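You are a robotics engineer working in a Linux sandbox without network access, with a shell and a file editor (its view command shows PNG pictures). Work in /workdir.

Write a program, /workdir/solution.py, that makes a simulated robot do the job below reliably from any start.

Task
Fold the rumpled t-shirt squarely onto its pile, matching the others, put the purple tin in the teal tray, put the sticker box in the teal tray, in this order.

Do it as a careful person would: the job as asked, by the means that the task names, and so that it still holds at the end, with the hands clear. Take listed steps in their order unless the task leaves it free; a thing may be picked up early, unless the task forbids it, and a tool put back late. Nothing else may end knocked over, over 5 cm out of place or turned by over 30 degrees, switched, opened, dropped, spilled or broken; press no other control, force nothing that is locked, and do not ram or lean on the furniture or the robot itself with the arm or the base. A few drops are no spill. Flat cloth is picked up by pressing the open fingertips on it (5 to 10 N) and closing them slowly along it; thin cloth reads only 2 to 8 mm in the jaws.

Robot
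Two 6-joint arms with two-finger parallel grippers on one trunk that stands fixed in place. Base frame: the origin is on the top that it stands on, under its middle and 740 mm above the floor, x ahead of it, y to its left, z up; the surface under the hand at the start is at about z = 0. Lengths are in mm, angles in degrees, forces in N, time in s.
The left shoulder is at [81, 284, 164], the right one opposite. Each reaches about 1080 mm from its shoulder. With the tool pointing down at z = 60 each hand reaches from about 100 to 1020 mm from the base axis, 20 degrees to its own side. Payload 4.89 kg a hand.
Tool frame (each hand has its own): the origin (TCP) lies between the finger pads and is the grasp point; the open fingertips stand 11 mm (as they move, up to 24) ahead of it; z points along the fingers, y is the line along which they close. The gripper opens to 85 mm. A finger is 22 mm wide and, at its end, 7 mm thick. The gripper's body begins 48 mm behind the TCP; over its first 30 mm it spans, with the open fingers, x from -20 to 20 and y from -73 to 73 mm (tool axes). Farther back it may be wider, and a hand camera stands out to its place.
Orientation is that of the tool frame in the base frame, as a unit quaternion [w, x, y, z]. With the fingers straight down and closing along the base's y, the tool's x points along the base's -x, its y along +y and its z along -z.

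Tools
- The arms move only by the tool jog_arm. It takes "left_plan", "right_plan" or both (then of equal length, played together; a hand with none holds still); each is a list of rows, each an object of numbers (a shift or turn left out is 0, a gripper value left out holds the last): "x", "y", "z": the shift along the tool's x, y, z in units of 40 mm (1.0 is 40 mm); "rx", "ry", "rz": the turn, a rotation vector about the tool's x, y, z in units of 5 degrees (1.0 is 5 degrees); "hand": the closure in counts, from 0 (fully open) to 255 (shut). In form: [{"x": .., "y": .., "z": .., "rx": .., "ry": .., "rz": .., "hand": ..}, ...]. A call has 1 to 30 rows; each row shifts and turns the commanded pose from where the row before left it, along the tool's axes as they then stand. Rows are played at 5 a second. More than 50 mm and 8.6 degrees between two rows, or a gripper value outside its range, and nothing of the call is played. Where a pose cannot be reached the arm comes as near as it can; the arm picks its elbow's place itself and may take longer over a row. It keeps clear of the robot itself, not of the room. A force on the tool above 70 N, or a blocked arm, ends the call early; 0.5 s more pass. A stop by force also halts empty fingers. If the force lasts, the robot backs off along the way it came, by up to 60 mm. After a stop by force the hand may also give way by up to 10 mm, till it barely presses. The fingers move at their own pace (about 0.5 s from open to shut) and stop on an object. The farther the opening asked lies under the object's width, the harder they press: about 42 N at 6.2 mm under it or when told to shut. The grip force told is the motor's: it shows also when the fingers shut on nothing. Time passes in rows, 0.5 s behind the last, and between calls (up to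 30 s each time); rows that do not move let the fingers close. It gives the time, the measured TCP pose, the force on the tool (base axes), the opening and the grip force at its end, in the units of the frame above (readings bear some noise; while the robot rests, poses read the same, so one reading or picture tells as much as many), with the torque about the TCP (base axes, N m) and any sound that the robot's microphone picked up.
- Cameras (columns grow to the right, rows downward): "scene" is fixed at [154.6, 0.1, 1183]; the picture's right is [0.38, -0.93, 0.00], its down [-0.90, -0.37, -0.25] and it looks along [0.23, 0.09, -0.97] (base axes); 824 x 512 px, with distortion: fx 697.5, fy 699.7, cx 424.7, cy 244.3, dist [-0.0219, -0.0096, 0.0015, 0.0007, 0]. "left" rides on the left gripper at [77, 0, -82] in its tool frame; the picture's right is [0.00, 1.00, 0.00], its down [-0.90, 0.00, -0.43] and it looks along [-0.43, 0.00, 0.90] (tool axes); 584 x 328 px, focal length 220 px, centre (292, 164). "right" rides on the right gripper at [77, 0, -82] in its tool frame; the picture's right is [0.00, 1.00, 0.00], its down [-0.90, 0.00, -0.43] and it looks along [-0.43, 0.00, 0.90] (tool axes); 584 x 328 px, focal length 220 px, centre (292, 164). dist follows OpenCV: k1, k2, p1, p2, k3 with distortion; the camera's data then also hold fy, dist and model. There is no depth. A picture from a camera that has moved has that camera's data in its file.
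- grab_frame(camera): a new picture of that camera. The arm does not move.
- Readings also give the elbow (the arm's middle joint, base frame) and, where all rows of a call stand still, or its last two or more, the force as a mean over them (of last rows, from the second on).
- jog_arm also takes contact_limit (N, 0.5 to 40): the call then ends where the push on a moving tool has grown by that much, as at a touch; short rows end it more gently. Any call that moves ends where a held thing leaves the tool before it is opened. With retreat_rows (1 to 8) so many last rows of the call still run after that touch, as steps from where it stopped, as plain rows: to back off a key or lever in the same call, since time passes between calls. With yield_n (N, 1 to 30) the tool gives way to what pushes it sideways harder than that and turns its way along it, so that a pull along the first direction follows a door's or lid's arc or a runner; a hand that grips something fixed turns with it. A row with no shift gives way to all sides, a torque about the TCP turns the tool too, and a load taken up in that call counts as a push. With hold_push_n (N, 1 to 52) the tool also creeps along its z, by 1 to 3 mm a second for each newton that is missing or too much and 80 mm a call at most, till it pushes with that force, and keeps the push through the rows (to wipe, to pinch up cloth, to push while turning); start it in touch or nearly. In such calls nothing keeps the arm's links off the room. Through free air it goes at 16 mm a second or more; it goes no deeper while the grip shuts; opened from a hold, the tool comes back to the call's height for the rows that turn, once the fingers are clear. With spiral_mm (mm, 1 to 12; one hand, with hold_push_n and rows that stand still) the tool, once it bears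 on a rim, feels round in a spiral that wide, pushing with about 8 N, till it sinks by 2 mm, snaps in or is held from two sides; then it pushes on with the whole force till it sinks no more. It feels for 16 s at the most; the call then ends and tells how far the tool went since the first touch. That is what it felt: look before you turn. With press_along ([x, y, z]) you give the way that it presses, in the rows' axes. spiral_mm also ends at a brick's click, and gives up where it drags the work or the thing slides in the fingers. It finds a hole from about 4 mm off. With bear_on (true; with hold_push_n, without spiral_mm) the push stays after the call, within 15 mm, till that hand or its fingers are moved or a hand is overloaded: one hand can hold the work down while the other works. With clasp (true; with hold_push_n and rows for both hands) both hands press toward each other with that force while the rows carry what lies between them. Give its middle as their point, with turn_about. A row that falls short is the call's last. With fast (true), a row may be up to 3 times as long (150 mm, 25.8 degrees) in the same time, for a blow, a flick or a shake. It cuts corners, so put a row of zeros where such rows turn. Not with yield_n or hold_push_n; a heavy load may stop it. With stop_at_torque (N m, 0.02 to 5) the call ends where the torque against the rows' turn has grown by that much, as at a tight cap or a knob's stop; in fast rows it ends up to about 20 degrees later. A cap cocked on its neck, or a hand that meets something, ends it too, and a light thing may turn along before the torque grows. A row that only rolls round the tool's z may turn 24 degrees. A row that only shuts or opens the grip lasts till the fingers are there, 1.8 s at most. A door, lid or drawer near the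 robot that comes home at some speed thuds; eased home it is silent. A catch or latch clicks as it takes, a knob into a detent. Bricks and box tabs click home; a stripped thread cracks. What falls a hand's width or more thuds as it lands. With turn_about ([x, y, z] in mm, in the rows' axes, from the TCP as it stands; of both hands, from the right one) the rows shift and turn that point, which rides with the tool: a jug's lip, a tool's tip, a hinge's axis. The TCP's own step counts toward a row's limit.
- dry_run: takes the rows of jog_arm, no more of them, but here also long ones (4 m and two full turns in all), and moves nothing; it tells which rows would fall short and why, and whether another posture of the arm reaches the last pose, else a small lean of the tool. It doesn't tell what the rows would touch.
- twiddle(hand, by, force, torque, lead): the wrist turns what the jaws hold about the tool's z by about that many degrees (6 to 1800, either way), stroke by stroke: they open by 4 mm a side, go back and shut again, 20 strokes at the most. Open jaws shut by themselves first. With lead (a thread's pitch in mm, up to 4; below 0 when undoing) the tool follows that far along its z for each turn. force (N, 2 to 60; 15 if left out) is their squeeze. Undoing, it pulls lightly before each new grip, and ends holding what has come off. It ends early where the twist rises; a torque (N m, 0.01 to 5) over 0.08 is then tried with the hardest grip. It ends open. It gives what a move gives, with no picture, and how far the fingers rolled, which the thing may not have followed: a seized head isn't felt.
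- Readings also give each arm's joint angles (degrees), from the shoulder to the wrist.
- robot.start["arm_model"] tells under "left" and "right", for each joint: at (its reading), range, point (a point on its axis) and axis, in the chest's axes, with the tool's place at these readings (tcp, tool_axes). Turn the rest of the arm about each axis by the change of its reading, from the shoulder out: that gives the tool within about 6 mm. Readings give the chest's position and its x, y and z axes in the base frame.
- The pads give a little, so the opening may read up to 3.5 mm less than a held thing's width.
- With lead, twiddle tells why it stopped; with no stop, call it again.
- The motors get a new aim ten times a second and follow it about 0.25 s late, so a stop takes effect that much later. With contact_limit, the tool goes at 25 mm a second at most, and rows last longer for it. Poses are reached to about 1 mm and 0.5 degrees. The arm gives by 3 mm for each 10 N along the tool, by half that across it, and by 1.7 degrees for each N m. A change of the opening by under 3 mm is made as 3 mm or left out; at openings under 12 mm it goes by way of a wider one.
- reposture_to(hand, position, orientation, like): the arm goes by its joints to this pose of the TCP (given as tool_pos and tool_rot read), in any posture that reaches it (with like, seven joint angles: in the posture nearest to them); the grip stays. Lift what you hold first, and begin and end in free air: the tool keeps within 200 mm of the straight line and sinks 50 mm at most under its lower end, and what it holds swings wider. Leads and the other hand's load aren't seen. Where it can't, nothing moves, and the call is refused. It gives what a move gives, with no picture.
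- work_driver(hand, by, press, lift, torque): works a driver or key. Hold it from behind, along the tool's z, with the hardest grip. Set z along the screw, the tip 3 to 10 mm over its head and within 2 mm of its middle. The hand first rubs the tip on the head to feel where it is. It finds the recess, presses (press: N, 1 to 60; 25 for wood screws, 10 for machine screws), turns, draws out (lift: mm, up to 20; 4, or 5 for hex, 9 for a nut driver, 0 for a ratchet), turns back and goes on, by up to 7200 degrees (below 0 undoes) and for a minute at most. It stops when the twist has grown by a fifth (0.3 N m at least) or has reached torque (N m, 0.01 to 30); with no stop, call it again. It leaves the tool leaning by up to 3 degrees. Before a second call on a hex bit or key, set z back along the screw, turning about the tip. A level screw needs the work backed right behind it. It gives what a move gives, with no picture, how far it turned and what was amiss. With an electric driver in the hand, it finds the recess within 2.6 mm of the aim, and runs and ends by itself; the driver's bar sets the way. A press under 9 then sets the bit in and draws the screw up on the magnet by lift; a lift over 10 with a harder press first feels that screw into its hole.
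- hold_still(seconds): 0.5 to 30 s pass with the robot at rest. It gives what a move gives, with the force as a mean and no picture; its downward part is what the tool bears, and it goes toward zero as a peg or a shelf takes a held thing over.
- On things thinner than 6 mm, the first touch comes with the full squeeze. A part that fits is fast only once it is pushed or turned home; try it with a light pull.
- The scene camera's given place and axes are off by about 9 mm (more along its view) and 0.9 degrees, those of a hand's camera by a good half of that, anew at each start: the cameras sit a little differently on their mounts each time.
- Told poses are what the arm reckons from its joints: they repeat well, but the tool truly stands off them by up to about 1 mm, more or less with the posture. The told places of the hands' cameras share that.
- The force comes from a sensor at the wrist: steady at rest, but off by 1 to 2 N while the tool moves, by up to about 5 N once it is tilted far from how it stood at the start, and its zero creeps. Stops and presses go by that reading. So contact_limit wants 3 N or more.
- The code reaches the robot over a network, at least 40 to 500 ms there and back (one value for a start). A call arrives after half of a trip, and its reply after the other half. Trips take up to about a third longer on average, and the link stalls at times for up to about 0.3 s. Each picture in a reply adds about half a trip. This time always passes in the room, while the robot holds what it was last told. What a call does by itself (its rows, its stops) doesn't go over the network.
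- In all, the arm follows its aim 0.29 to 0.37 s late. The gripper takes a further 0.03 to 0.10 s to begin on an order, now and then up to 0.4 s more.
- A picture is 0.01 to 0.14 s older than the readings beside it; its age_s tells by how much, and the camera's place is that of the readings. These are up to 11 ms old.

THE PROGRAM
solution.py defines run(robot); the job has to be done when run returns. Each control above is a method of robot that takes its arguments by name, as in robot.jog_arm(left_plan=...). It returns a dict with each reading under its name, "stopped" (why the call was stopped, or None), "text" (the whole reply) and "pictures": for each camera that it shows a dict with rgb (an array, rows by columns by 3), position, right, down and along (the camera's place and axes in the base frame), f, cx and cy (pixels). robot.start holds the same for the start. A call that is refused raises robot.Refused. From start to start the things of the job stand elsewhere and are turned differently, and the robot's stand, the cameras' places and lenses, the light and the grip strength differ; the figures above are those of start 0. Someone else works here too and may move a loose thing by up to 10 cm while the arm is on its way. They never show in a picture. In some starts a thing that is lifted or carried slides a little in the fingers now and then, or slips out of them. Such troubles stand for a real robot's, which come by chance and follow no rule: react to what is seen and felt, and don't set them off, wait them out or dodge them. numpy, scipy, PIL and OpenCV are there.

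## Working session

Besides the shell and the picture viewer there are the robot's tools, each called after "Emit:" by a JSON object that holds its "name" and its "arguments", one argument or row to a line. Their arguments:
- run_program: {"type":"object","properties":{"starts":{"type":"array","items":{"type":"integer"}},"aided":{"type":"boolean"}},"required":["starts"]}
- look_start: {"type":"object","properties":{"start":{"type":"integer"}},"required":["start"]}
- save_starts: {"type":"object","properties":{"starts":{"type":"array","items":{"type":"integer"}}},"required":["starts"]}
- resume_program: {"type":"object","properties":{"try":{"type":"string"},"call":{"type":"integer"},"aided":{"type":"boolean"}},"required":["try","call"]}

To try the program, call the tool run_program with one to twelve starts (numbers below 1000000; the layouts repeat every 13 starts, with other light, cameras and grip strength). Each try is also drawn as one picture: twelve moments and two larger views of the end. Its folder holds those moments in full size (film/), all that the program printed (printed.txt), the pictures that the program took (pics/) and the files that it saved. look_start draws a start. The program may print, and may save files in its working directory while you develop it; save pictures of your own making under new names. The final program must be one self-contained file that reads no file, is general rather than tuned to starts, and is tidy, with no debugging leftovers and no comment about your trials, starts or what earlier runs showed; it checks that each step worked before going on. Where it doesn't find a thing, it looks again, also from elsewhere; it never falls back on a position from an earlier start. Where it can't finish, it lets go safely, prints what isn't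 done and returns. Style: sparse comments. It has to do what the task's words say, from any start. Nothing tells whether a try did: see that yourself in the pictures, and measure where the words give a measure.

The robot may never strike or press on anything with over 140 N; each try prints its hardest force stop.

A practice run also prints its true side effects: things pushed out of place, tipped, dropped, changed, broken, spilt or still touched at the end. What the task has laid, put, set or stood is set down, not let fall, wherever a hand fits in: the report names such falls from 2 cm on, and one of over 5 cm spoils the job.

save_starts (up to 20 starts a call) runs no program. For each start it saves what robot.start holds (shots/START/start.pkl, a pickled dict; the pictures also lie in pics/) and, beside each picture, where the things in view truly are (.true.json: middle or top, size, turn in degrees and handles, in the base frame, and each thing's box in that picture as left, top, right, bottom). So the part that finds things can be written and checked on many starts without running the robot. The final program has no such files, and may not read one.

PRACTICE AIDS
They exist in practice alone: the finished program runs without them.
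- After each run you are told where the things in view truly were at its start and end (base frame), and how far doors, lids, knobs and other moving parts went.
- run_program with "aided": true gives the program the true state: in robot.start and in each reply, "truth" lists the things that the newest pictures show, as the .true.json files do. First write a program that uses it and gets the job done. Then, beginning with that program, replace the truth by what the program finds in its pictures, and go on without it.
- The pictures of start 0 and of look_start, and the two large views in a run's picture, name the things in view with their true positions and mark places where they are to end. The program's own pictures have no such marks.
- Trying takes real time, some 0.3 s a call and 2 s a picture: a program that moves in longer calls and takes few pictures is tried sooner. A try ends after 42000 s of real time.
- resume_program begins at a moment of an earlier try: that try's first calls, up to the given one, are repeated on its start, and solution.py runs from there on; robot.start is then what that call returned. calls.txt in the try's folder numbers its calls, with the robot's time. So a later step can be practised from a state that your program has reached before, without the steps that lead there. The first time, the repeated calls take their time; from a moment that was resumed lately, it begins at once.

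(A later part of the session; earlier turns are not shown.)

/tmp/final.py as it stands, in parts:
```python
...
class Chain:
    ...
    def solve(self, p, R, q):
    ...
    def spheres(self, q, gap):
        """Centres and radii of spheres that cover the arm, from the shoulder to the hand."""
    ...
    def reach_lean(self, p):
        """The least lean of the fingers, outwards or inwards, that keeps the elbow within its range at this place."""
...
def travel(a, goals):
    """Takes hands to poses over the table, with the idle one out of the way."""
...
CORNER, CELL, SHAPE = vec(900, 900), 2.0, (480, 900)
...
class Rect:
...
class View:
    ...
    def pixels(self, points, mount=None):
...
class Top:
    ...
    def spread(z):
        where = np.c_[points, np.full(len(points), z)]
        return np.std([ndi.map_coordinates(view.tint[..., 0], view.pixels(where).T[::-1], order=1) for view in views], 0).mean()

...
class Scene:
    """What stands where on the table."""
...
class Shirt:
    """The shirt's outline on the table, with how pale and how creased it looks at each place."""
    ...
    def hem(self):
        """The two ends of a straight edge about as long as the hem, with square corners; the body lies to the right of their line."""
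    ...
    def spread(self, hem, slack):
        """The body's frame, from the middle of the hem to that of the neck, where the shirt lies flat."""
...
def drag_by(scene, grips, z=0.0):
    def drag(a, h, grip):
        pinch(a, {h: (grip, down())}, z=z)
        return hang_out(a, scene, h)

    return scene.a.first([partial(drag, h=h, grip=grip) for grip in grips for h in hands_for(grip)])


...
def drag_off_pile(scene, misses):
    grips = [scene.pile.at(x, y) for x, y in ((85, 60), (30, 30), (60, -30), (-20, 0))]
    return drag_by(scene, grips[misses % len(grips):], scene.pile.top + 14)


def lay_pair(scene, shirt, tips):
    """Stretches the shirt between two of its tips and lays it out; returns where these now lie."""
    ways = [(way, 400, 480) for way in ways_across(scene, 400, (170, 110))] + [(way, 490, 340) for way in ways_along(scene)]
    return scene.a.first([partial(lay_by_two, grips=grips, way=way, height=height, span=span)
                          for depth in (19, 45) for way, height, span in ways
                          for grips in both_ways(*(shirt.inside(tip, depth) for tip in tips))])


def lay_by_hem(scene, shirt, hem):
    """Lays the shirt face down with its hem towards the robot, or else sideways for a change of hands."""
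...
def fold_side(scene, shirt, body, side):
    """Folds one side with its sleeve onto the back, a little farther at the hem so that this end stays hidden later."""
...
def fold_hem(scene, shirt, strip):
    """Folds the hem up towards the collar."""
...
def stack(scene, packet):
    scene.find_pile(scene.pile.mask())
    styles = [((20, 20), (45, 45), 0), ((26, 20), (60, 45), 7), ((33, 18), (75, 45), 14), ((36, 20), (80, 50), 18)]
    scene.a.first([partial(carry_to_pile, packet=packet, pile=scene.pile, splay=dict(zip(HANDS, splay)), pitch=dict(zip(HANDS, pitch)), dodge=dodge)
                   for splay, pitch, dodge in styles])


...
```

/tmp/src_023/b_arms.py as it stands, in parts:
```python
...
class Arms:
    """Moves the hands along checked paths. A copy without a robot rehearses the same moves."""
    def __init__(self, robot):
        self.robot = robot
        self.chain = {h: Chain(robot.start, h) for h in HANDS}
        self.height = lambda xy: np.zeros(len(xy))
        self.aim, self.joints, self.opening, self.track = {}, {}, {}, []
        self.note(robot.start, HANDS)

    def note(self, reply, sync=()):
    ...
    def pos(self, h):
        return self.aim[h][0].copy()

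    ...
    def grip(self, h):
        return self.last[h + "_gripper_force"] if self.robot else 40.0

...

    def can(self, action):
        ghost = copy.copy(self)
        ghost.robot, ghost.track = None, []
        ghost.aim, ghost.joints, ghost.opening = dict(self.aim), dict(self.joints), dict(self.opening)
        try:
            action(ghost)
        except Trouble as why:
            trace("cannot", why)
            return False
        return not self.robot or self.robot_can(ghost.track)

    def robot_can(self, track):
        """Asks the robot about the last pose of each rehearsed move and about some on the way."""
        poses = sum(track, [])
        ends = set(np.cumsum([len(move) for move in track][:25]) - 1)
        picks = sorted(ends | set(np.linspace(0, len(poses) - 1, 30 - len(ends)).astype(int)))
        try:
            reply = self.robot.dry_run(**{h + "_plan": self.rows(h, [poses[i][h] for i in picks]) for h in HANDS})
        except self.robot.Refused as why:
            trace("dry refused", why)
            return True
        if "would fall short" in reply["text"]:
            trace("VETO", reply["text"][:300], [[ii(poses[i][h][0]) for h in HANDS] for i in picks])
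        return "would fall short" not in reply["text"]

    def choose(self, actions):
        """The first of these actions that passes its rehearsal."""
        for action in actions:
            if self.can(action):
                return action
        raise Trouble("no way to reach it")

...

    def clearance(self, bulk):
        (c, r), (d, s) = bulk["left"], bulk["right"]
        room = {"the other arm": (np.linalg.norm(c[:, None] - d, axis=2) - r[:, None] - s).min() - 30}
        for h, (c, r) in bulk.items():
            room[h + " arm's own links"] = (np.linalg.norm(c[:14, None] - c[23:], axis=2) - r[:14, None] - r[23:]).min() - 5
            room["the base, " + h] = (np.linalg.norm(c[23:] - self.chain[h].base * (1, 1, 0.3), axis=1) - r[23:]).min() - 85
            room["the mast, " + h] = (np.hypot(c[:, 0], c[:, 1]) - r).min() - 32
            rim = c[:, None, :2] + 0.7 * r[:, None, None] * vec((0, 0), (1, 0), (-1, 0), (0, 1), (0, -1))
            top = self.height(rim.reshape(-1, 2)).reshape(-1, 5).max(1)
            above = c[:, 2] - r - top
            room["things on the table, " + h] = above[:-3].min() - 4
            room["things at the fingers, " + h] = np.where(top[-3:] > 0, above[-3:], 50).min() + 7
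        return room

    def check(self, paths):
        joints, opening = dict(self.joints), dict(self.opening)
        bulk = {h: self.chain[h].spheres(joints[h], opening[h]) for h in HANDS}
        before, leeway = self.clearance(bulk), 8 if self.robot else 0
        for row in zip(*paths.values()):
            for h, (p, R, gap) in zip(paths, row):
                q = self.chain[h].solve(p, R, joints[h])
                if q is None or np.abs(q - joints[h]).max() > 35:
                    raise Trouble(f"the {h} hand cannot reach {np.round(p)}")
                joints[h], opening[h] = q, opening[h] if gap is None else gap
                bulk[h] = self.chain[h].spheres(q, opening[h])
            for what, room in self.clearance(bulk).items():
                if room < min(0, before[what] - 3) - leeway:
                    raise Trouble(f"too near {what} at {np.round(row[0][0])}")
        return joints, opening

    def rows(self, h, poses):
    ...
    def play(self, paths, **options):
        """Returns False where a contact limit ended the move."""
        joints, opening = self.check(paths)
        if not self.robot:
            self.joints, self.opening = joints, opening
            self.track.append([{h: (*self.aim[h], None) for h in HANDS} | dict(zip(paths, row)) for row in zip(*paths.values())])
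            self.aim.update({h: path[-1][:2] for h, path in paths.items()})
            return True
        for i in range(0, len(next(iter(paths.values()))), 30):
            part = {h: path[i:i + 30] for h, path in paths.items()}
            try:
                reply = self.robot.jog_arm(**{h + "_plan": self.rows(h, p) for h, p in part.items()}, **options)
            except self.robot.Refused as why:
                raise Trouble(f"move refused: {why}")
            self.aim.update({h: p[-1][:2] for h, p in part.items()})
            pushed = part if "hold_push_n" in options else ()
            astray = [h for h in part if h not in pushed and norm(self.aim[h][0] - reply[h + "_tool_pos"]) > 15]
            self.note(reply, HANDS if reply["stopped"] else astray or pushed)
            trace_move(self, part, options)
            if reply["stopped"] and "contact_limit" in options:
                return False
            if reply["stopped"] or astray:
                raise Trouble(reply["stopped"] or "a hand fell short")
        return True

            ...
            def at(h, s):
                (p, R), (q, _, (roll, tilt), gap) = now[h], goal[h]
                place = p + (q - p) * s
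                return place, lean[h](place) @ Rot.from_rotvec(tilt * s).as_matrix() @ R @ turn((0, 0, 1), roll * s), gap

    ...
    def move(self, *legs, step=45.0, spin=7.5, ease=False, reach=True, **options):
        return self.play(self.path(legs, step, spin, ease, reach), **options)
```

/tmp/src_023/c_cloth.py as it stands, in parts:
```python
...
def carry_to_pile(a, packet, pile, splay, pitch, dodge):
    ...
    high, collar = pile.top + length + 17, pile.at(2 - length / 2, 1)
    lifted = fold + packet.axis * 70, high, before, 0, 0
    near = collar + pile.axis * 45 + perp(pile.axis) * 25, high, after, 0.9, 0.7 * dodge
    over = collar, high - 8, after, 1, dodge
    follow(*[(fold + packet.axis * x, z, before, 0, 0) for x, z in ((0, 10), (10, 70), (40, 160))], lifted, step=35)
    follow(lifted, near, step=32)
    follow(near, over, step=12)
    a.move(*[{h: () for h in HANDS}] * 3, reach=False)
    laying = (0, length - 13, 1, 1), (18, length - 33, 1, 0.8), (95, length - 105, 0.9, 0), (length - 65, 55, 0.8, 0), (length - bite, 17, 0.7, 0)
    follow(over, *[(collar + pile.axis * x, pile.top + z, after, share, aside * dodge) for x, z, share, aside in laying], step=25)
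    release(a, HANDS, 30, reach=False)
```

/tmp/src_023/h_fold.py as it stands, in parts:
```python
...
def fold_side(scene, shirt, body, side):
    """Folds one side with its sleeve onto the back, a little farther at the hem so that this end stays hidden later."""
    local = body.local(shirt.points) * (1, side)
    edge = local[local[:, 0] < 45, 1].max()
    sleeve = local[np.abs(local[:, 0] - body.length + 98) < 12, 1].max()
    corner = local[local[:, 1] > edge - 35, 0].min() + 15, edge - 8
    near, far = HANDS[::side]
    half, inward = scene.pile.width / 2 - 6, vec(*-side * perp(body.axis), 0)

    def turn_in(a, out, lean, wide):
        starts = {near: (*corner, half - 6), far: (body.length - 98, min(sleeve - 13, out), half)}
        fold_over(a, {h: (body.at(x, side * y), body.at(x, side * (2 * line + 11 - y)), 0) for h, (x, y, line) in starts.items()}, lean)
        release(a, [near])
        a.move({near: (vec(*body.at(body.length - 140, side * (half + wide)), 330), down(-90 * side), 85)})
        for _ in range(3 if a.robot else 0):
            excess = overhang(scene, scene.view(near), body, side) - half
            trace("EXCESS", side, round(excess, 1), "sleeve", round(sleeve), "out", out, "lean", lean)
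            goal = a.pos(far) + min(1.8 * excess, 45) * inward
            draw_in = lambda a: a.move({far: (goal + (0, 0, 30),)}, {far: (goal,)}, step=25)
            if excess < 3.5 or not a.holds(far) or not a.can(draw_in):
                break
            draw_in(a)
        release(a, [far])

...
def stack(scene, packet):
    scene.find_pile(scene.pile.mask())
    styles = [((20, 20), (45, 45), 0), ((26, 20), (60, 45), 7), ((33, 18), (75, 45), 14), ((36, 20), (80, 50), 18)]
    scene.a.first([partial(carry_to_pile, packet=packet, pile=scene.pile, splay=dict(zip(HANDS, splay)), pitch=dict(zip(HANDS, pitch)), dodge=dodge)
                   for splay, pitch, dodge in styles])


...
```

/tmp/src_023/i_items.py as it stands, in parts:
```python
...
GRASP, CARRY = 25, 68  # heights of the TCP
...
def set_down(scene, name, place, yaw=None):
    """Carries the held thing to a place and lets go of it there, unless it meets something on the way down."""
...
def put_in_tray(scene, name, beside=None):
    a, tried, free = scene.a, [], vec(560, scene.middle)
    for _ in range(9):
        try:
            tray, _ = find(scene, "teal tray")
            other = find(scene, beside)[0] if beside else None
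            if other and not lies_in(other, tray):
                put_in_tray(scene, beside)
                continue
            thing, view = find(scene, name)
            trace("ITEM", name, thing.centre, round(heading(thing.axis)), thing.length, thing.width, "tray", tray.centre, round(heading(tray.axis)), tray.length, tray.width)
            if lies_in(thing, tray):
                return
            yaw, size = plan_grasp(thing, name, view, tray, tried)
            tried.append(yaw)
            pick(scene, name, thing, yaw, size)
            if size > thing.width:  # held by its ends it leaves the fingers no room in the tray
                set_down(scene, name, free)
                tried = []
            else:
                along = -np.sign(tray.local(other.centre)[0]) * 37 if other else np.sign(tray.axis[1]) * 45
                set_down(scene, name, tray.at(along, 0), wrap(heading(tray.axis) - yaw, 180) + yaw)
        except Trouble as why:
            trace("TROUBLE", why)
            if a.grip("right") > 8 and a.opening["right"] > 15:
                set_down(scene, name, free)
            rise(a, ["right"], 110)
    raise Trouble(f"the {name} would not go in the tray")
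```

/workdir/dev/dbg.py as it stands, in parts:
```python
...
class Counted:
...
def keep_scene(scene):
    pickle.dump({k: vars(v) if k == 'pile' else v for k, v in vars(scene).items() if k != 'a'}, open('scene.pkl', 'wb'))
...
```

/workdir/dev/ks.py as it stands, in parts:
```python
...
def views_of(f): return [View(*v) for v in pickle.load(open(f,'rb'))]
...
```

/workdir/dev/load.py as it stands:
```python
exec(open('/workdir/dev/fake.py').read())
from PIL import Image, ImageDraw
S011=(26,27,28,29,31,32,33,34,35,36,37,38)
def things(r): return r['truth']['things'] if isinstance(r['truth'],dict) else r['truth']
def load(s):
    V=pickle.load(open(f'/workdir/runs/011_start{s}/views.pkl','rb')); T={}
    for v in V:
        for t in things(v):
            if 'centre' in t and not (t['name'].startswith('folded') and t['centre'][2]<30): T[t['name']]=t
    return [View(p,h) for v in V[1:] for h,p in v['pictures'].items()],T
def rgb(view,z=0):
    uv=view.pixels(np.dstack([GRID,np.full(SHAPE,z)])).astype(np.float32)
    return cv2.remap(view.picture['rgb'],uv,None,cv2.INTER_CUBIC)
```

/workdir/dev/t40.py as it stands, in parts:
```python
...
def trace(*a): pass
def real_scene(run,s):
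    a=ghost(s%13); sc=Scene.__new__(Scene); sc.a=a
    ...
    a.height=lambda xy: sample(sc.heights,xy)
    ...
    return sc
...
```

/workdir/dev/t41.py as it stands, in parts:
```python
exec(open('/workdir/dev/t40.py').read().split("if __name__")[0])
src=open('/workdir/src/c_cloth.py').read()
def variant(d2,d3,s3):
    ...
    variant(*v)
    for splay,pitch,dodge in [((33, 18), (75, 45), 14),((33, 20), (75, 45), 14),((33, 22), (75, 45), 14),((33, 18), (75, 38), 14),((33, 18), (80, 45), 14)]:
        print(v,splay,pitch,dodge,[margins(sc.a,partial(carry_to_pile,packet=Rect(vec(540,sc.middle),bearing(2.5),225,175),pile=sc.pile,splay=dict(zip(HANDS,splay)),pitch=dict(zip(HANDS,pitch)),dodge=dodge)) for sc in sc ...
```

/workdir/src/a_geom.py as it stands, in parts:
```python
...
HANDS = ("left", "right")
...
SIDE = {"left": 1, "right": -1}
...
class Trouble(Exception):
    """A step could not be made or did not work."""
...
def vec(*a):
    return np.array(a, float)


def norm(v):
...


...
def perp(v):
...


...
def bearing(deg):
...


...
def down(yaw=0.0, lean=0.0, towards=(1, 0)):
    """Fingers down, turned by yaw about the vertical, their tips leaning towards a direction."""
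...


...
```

```bash
cd /workdir; cat > dev/t43.py <<'E'
exec(open('/workdir/dev/t40.py').read().split("if __name__")[0])
a=real_scene('023',136).a
for h,pts in (('right',((231,-280),(220,-275),(228,-250),(215,-300))),('left',((230,285),(220,275)))):
  for x,y in pts:
    out=[]
    for yaw in (-90,-60,-45,-30,-15,0,15,30,45,60,90):
        q=a.joints[h]; worst=99
        for z in (300,200,150,126,103,90,75,60,33):
            p=vec(x,y,z)
            for k in range(3): q2=a.chain[h].solve(p,a.chain[h].reach_lean(p)@down(yaw),q); q=q if q2 is None else q2
            c,r=a.chain[h].spheres(q,26)
            if z<160: worst=min(worst,(np.linalg.norm(c[:14,None]-c[23:],axis=2)-r[:14,None]-r[23:]).min()-5,(np.linalg.norm(c[23:] - a.chain[h].base * (1, 1, 0.3), axis=1) - r[23:]).min() - 85) if q2 is not None else -99
        out.append((yaw,round(worst)))
    print(h,x,y,out)
E
python3 dev/t43.py
```

```text
right 231 -280 [(-90, 45), (-60, 49), (-45, 29), (-30, 12), (-15, 1), (0, -1), (15, 6), (30, 9), (45, 19), (60, 35), (90, 45)]
right 220 -275 [(-90, 39), (-60, 45), (-45, 25), (-30, 8), (-15, -4), (0, -7), (15, -1), (30, 2), (45, 11), (60, 27), (90, 39)]
right 228 -250 [(-90, 53), (-60, 53), (-45, 53), (-30, 42), (-15, 27), (0, 20), (15, 21), (30, 26), (45, 32), (60, 45), (90, 53)]
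right 215 -300 [(-90, 14), (-60, 11), (-45, -8), (-30, -24), (-15, -31), (0, -27), (15, -22), (30, -18), (45, -5), (60, 14), (90, 14)]
left 230 285 [(-90, 41), (-60, 33), (-45, 16), (-30, 5), (-15, 3), (0, -5), (15, -4), (30, 6), (45, 23), (60, 43), (90, 41)]
left 220 275 [(-90, 39), (-60, 27), (-45, 11), (-30, 2), (-15, -1), (0, -7), (15, -4), (30, 8), (45, 26), (60, 46), (90, 39)]
```

```bash
cd /workdir; cat > dev/t44.py <<'E'
exec(open('/workdir/dev/ks.py').read().split("if __name__")[0])
T=[]
for run,s in [('023',130),('023',132),('023',140),('023',133),('023',135),('023',131)]:
    f=sorted(glob.glob(f'/workdir/runs/{run}_start{s}/k*stacked.pkl'))[-1]
    V=views_of(f); sc=pickle.load(open(f'/workdir/runs/{run}_start{s}/scene.pkl','rb'))
    for v in V[:2]:
        u=v.pixels(np.r_[sc['pile']['centre'],65]); im=Image.fromarray(v.picture['rgb']).crop((int(u[0])-110,int(u[1])-95,int(u[0])+110,int(u[1])+95)).resize((440,380),Image.LANCZOS)
        ImageDraw.Draw(im).text((3,3),str(s)); T.append(im)
W=Image.new('RGB',(440*4,380*3))
for i,t in enumerate(T): W.paste(t,(i%4*440,i//4*380))
W.save('/workdir/pics/v.png')
E
python3 dev/t44.py; ls runs/023_start130/film | tail -4
```

```text
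08_327s.png
09_412s.png
10_538s.png
11_651s.png
```

View /workdir/pics/v.png

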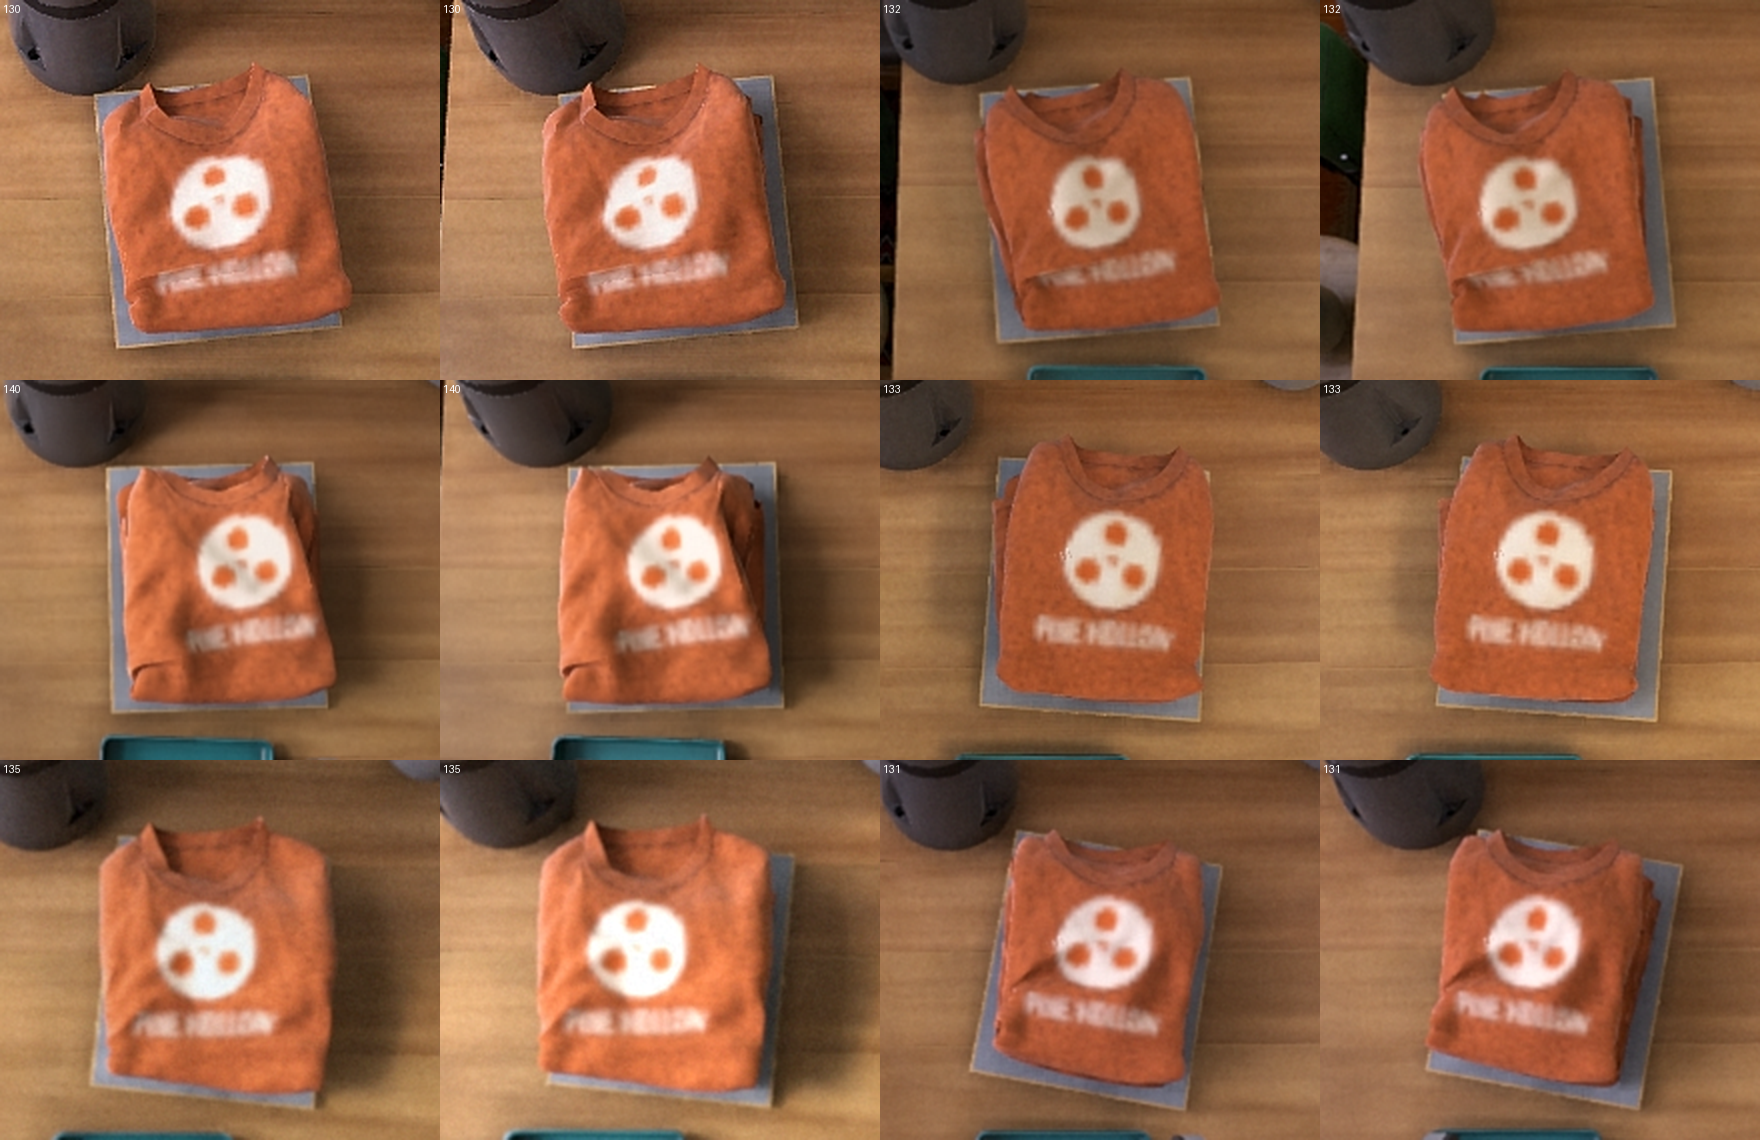

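View /workdir/runs/023_start140/film.png

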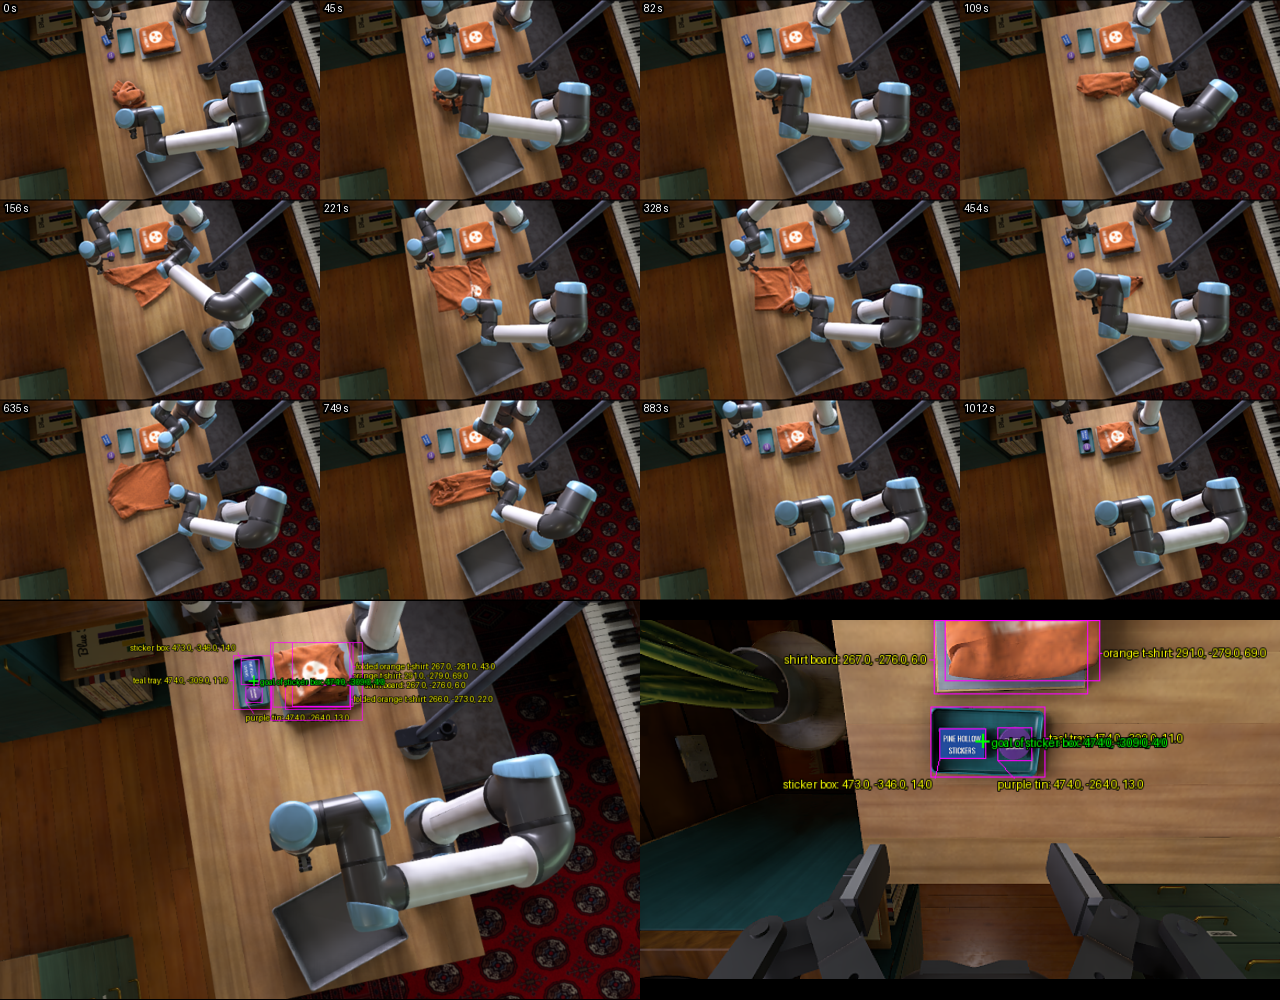

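```bash
cd /workdir; python3 - <<'E'
def sub(p,*pairs):
    s=open(p).read()
    for a,b in pairs:
        assert s.count(a)==1,(p,a)
        s=s.replace(a,b)
    open(p,'w').write(s)
sub('src/b_arms.py',
('''        self.aim, self.joints, self.opening, self.track = {}, {}, {}, []
''','''        self.aim, self.joints, self.opening, self.track = {}, {}, {}, []
        self.leeway = 10  # taken off the margins between the robot's own parts, which it guards by itself too
'''),
('''    def can(self, action):
        ghost = copy.copy(self)
        ghost.robot, ghost.track = None, []
''','''    def can(self, action, leeway=0):
        ghost = copy.copy(self)
        ghost.robot, ghost.track, ghost.leeway = None, [], leeway
'''),
('''        """Asks the robot about the last pose of each rehearsed move and about some on the way."""
        poses = sum(track, [])
        ends = set(np.cumsum([len(move) for move in track][:25]) - 1)
        picks = sorted(ends | set(np.linspace(0, len(poses) - 1, 30 - len(ends)).astype(int)))
''','''        """Asks the robot about the last pose of each rehearsed move and about the tightest ones on the way."""
        poses, room = zip(*sum(track, []))
        ends = set(np.cumsum([len(move) for move in track][:20]) - 1) | {len(poses) - 1}
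        stretches = np.array_split(range(len(poses)), min(30 - len(ends), len(poses)))
        picks = sorted(ends | {min(stretch, key=lambda i: room[i]) for stretch in stretches})
'''),
('''        for action in actions:
            if self.can(action):
                return action
''','''        for leeway, action in itertools.product((0, self.leeway), actions):
            if self.can(action, leeway):
                return action
'''),
('''    def clearance(self, bulk):
        (c, r), (d, s) = bulk["left"], bulk["right"]
        room = {"the other arm": (np.linalg.norm(c[:, None] - d, axis=2) - r[:, None] - s).min() - 30}
        for h, (c, r) in bulk.items():
            room[h + " arm's own links"] = (np.linalg.norm(c[:14, None] - c[23:], axis=2) - r[:14, None] - r[23:]).min() - 5
            room["the base, " + h] = (np.linalg.norm(c[23:] - self.chain[h].base * (1, 1, 0.3), axis=1) - r[23:]).min() - 85
            room["the mast, " + h] = (np.hypot(c[:, 0], c[:, 1]) - r).min() - 32
''','''    def clearance(self, bulk):
        """The room to spare between the robot's own parts, and towards the things on the table."""
        (c, r), (d, s) = bulk["left"], bulk["right"]
        own, room = {"the other arm": (np.linalg.norm(c[:, None] - d, axis=2) - r[:, None] - s).min() - 30}, {}
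        for h, (c, r) in bulk.items():
            own[h + " arm's own links"] = (np.linalg.norm(c[:14, None] - c[23:], axis=2) - r[:14, None] - r[23:]).min() - 5
            own["the base, " + h] = (np.linalg.norm(c[23:] - self.chain[h].base * (1, 1, 0.3), axis=1) - r[23:]).min() - 85
            own["the mast, " + h] = (np.hypot(c[:, 0], c[:, 1]) - r).min() - 32
'''),
('''.min() + 7
        return room
''','''.min() + 7
        return room | {what: spare + self.leeway for what, spare in own.items()}, min(own.values())
'''),
('''        before, leeway = self.clearance(bulk), 8 if self.robot else 0
''','''        before, stray, tightest = self.clearance(bulk)[0], 8 if self.robot else 0, []
'''),
('''            for what, room in self.clearance(bulk).items():
                if room < min(0, before[what] - 3) - leeway:
                    raise Trouble(f"too near {what} at {np.round(row[0][0])}")
        return joints, opening
''','''            room, least = self.clearance(bulk)
            tightest.append(least)
            for what in room:
                if room[what] < min(0, before[what] - 3) - stray:
                    raise Trouble(f"too near {what} at {np.round(row[0][0])}")
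        return joints, opening, tightest
'''),
('''        joints, opening = self.check(paths)
''','''        joints, opening, tightest = self.check(paths)
'''),
('''            self.track.append([{h: (*self.aim[h], None) for h in HANDS} | dict(zip(paths, row)) for row in zip(*paths.values())])
''','''            poses = [{h: (*self.aim[h], None) for h in HANDS} | dict(zip(paths, row)) for row in zip(*paths.values())]
            self.track.append(list(zip(poses, tightest)))
'''))
sub('src/c_cloth.py',("(18, length - 33, 1, 0.8)","(18, length - 33, 1, 1)"))
sub('src/h_fold.py',
('''inward = scene.pile.width / 2 - 6, vec(*-side * perp(body.axis), 0)
''','''inward = scene.pile.width / 2 - 6, vec(*-side * perp(body.axis), 0)
    by_shoulder = norm(body.at(corner[0], side * corner[1]) - scene.a.chain[near].base[:2]) < 240
    yaw = {near: -60 * side if by_shoulder else 0, far: 0}  # keeps the hand's camera off the shoulder
'''),
("11 - y)), 0) for h","11 - y)), yaw[h]) for h"),
("((33, 18), (75, 45), 14)","((33, 20), (75, 45), 14)"))
sub('src/i_items.py',
('''            if a.grip("right") > 8 and a.opening["right"] > 15:
                set_down(scene, name, free)
''','''            if a.pos("right")[2] < GRASP + 6:
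                a.move({"right": (None, None, min(a.opening["right"] + 9, 85))})
            elif a.grip("right") > 2 and a.opening["right"] > 15:
                set_down(scene, name, free)
'''))
E
grep -n "\.choose(\|\.first(" src/*.py | cut -c1-140; cat dev/e12.py; ls dev/e*.py; grep -n "KEEP" runs/023_start137/log.txt | head -16;  grep -n "KEEP" runs/023_start131/log.txt | head -16
```

```text
src/b_arms.py:133:        return self.choose(actions)(self)
src/c_cloth.py:8:        a.first([lambda a, lean=lean: a.move({h: ((*a.pos(h)[:2], z), None if lean else down(yaw_of(a.aim[h][1]))) for h in
src/c_cloth.py:31:    a.first([partial(go, parked=parked, way=way) for parked in (idle, HANDS, HANDS[::-1]) for way in ways])
src/g_unfold.py:35:    scene.a.first([partial(drag, h=h) for h in hands_for(shirt.centre)])
src/g_unfold.py:51:    return scene.a.first([partial(drag, h=h, grip=grip) for grip in grips for h in hands_for(grip)])
src/g_unfold.py:66:    return scene.a.first([partial(lay_by_two, grips=grips, way=way, height=height, span=span)
src/g_unfold.py:78:    return scene.a.first([partial(lay_by_two, grips=grips, way=way, height=505, span=298, gap=28) for grips, way in ways]
src/g_unfold.py:150:        return a.first(hang + [partial(set_down, shifts=shifts) for shifts in ways])
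src/h_fold.py:38:        action = scene.a.choose([partial(turn_in, out=out, lean=lean, wide=wide) for out in (225, 205, 185, 165, 150, 135) 
src/h_fold.py:70:    scene.a.first([partial(turn_up, lean=lean) for lean in (45, 35, 25, 10)])
src/h_fold.py:96:    scene.a.first([partial(carry_to_pile, packet=packet, pile=scene.pile, splay=dict(zip(HANDS, splay)), pitch=dict(zip(HAN
def shirt_onto_pile(scene):
    s = scene.shirt()
    trace('heap', s.centre, s.area)
    scene.heights[scene.heights <= LOW] = 0
    scene.heights[filled(s.points)] = 60
    scene.middle = s.points[:, 1].min() - 75
dev/e1.py
dev/e10.py
dev/e11.py
dev/e12.py
dev/e13.py
dev/e14.py
dev/e2.py
dev/e3.py
dev/e4.py
dev/e5.py
dev/e6.py
dev/e7.py
dev/e8.py
dev/e9.py
dev/exp.py
8:KEEP 1 pile call 23 t 32.4 
11:KEEP 2 shirt call 27 t 37.3 None
24:KEEP 3 shirt call 44 t 66.6 None
38:KEEP 4 shirt call 62 t 99.8 None
56:KEEP 5 shirt call 84 t 138.6 None
73:KEEP 6 shirt call 105 t 181.4 None
86:KEEP 7 edge call 116 t 200.3 
89:KEEP 8 edge call 119 t 202.4 
92:KEEP 9 edge call 122 t 204.4 
98:KEEP 10 shirt call 130 t 212.0 None
111:KEEP 11 edge call 144 t 246.0 
114:KEEP 12 edge call 147 t 248.1 
120:KEEP 13 shirt call 155 t 256.1 None
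133:KEEP 14 shirt call 170 t 277.4 None
138:KEEP 15 pile call 177 t 287.6 
145:KEEP 16 shirt call 181 t 293.5 None
8:KEEP 1 pile call 23 t 38.8 
11:KEEP 2 shirt call 27 t 44.5 None
24:KEEP 3 shirt call 44 t 75.1 None
38:KEEP 4 shirt call 62 t 115.1 None
55:KEEP 5 shirt call 83 t 162.4 None
71:KEEP 6 shirt call 103 t 209.2 None
82:KEEP 7 edge call 114 t 237.9 
88:KEEP 8 shirt call 122 t 248.2 None
99:KEEP 9 edge call 133 t 275.8 
105:KEEP 10 shirt call 141 t 285.5 None
118:KEEP 11 shirt call 156 t 316.9 None
123:KEEP 12 pile call 163 t 329.7 
139:KEEP 13 stacked call 185 t 379.9 None
142:KEEP 14 tray call 189 t 384.3 
144:KEEP 15 tin call 193 t 387.9 
147:KEEP 16 over call 196 t 391.9 
```

```bash
cd /workdir; sed -i 's/itertools.product((0, self.leeway), actions)/itertools.product(sorted({0, self.leeway}), actions)/' src/b_arms.py
cat > dev/e15.py <<'E'


from types import SimpleNamespace as NS
TEMPLATE=[(435,50),(415,88),(388,150),(340,215),(285,200),(290,157),(0,159)]
def synth(foot,ang,pts=None):
    pts=pts or TEMPLATE
    pts=pts+[(x,-y) for x,y in pts[::-1]]
    r=Rect(vec(*foot),bearing(ang),0,0); P=np.array([r.at(*p) for p in pts])
    m=cv2.fillPoly(np.zeros(SHAPE,np.uint8),[np.round((CORNER-P)/CELL)[:,::-1].astype(np.int32)],1)>0
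    return Shirt(m,np.zeros(SHAPE,bool),[NS(trust=np.ones(SHAPE),tint=np.zeros((*SHAPE,2)),light=np.zeros(SHAPE))])
class Picked(Exception): pass
def run(robot):
    a = Arms(Counted(robot)); sc = Scene(a); M = C = sc.middle
    keep_scene(sc)
    real_can, vetoes = a.robot_can, []
    def choose(actions):
        for leeway, (i, action) in itertools.product((0, 10), enumerate(actions)):
            if a.can(action, leeway): raise Picked(f'{i}/{len(actions)} leeway {leeway}')
        raise Picked('NONE')
    def robot_can(track):
        ok = real_can(track)
        if not ok: vetoes.append(1)
        return ok
    def attempt(name, f):
        del vetoes[:]
        trace('TRY', name)
        Arms.choose, old = (lambda self, actions: choose(actions) if self.robot else old(self, actions)), Arms.choose
        Arms.robot_can, old2 = (lambda self, track: robot_can(track)), Arms.robot_can
        try: f()
        except Picked as p: trace('PICK', name, p, 'vetoes', len(vetoes))
        Arms.choose, Arms.robot_can = old, old2
    sc.find_pile = lambda c: None
    for w in (165, 178, 190):
        attempt(f"stack{w}", lambda: stack(sc, Rect(vec(545, M), bearing(2), 226, w)))
    attempt('off pile', lambda: drag_off_pile(sc, 0))
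    travel(a, {h: (vec(450, min(M, 120) + SIDE[h] * 145, 440), down(-90 * SIDE[h]), 85) for h in HANDS})
    attempt('tip', lambda: drag_by(sc, [vec(560, C)]))
    fake = NS(inside=lambda p, d: p)
    attempt('ends', lambda: lay_pair(sc, fake, [vec(202, C), vec(639, C)]))
    for sg in (1, -1):
        for x in (200, 650): attempt(f'side{sg},{x}', lambda: lay_pair(sc, fake, [vec(420, M + sg * 140), vec(x, np.clip(M - sg * 150, sc.right + 50, sc.left - 50))]))
        for pr in (0, 999):
            sh = synth((400, M + sg * 110), -90 * sg); sh.face_up = lambda hem: pr
            attempt(f'hem{sg},{pr}', lambda: lay_by_hem(sc, sh, sh.hem()))
    sh = synth((225, M), 0); sh.face_up = lambda hem: True
    attempt('hem wrong', lambda: lay_by_hem(sc, sh, sh.hem()))
    attempt('sleeves', lambda: lay_pair(sc, sh, [vec(560, M + 190), vec(560, M - 190)]))
    sh.face_up = lambda hem: False
    attempt('hem again', lambda: lay_by_hem(sc, sh, sh.hem()))
    for x0 in (212, 232):
        sh = synth((x0, M), 0); body = sh.spread(sh.hem(), 0)
        for sd in (1, -1): attempt(f'fold{sd},{x0}', lambda: fold_side(sc, sh, body, sd))
    st = synth((215, M), 0, [(435, 57), (420, 87), (0, 80)])
    attempt('hemfold', lambda: fold_hem(sc, st, Rect(vec(215 + 217, M), vec(1, 0), 435, 174)))
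E
sh dev/mk.sh e15.py
```

```text
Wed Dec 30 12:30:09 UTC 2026
```

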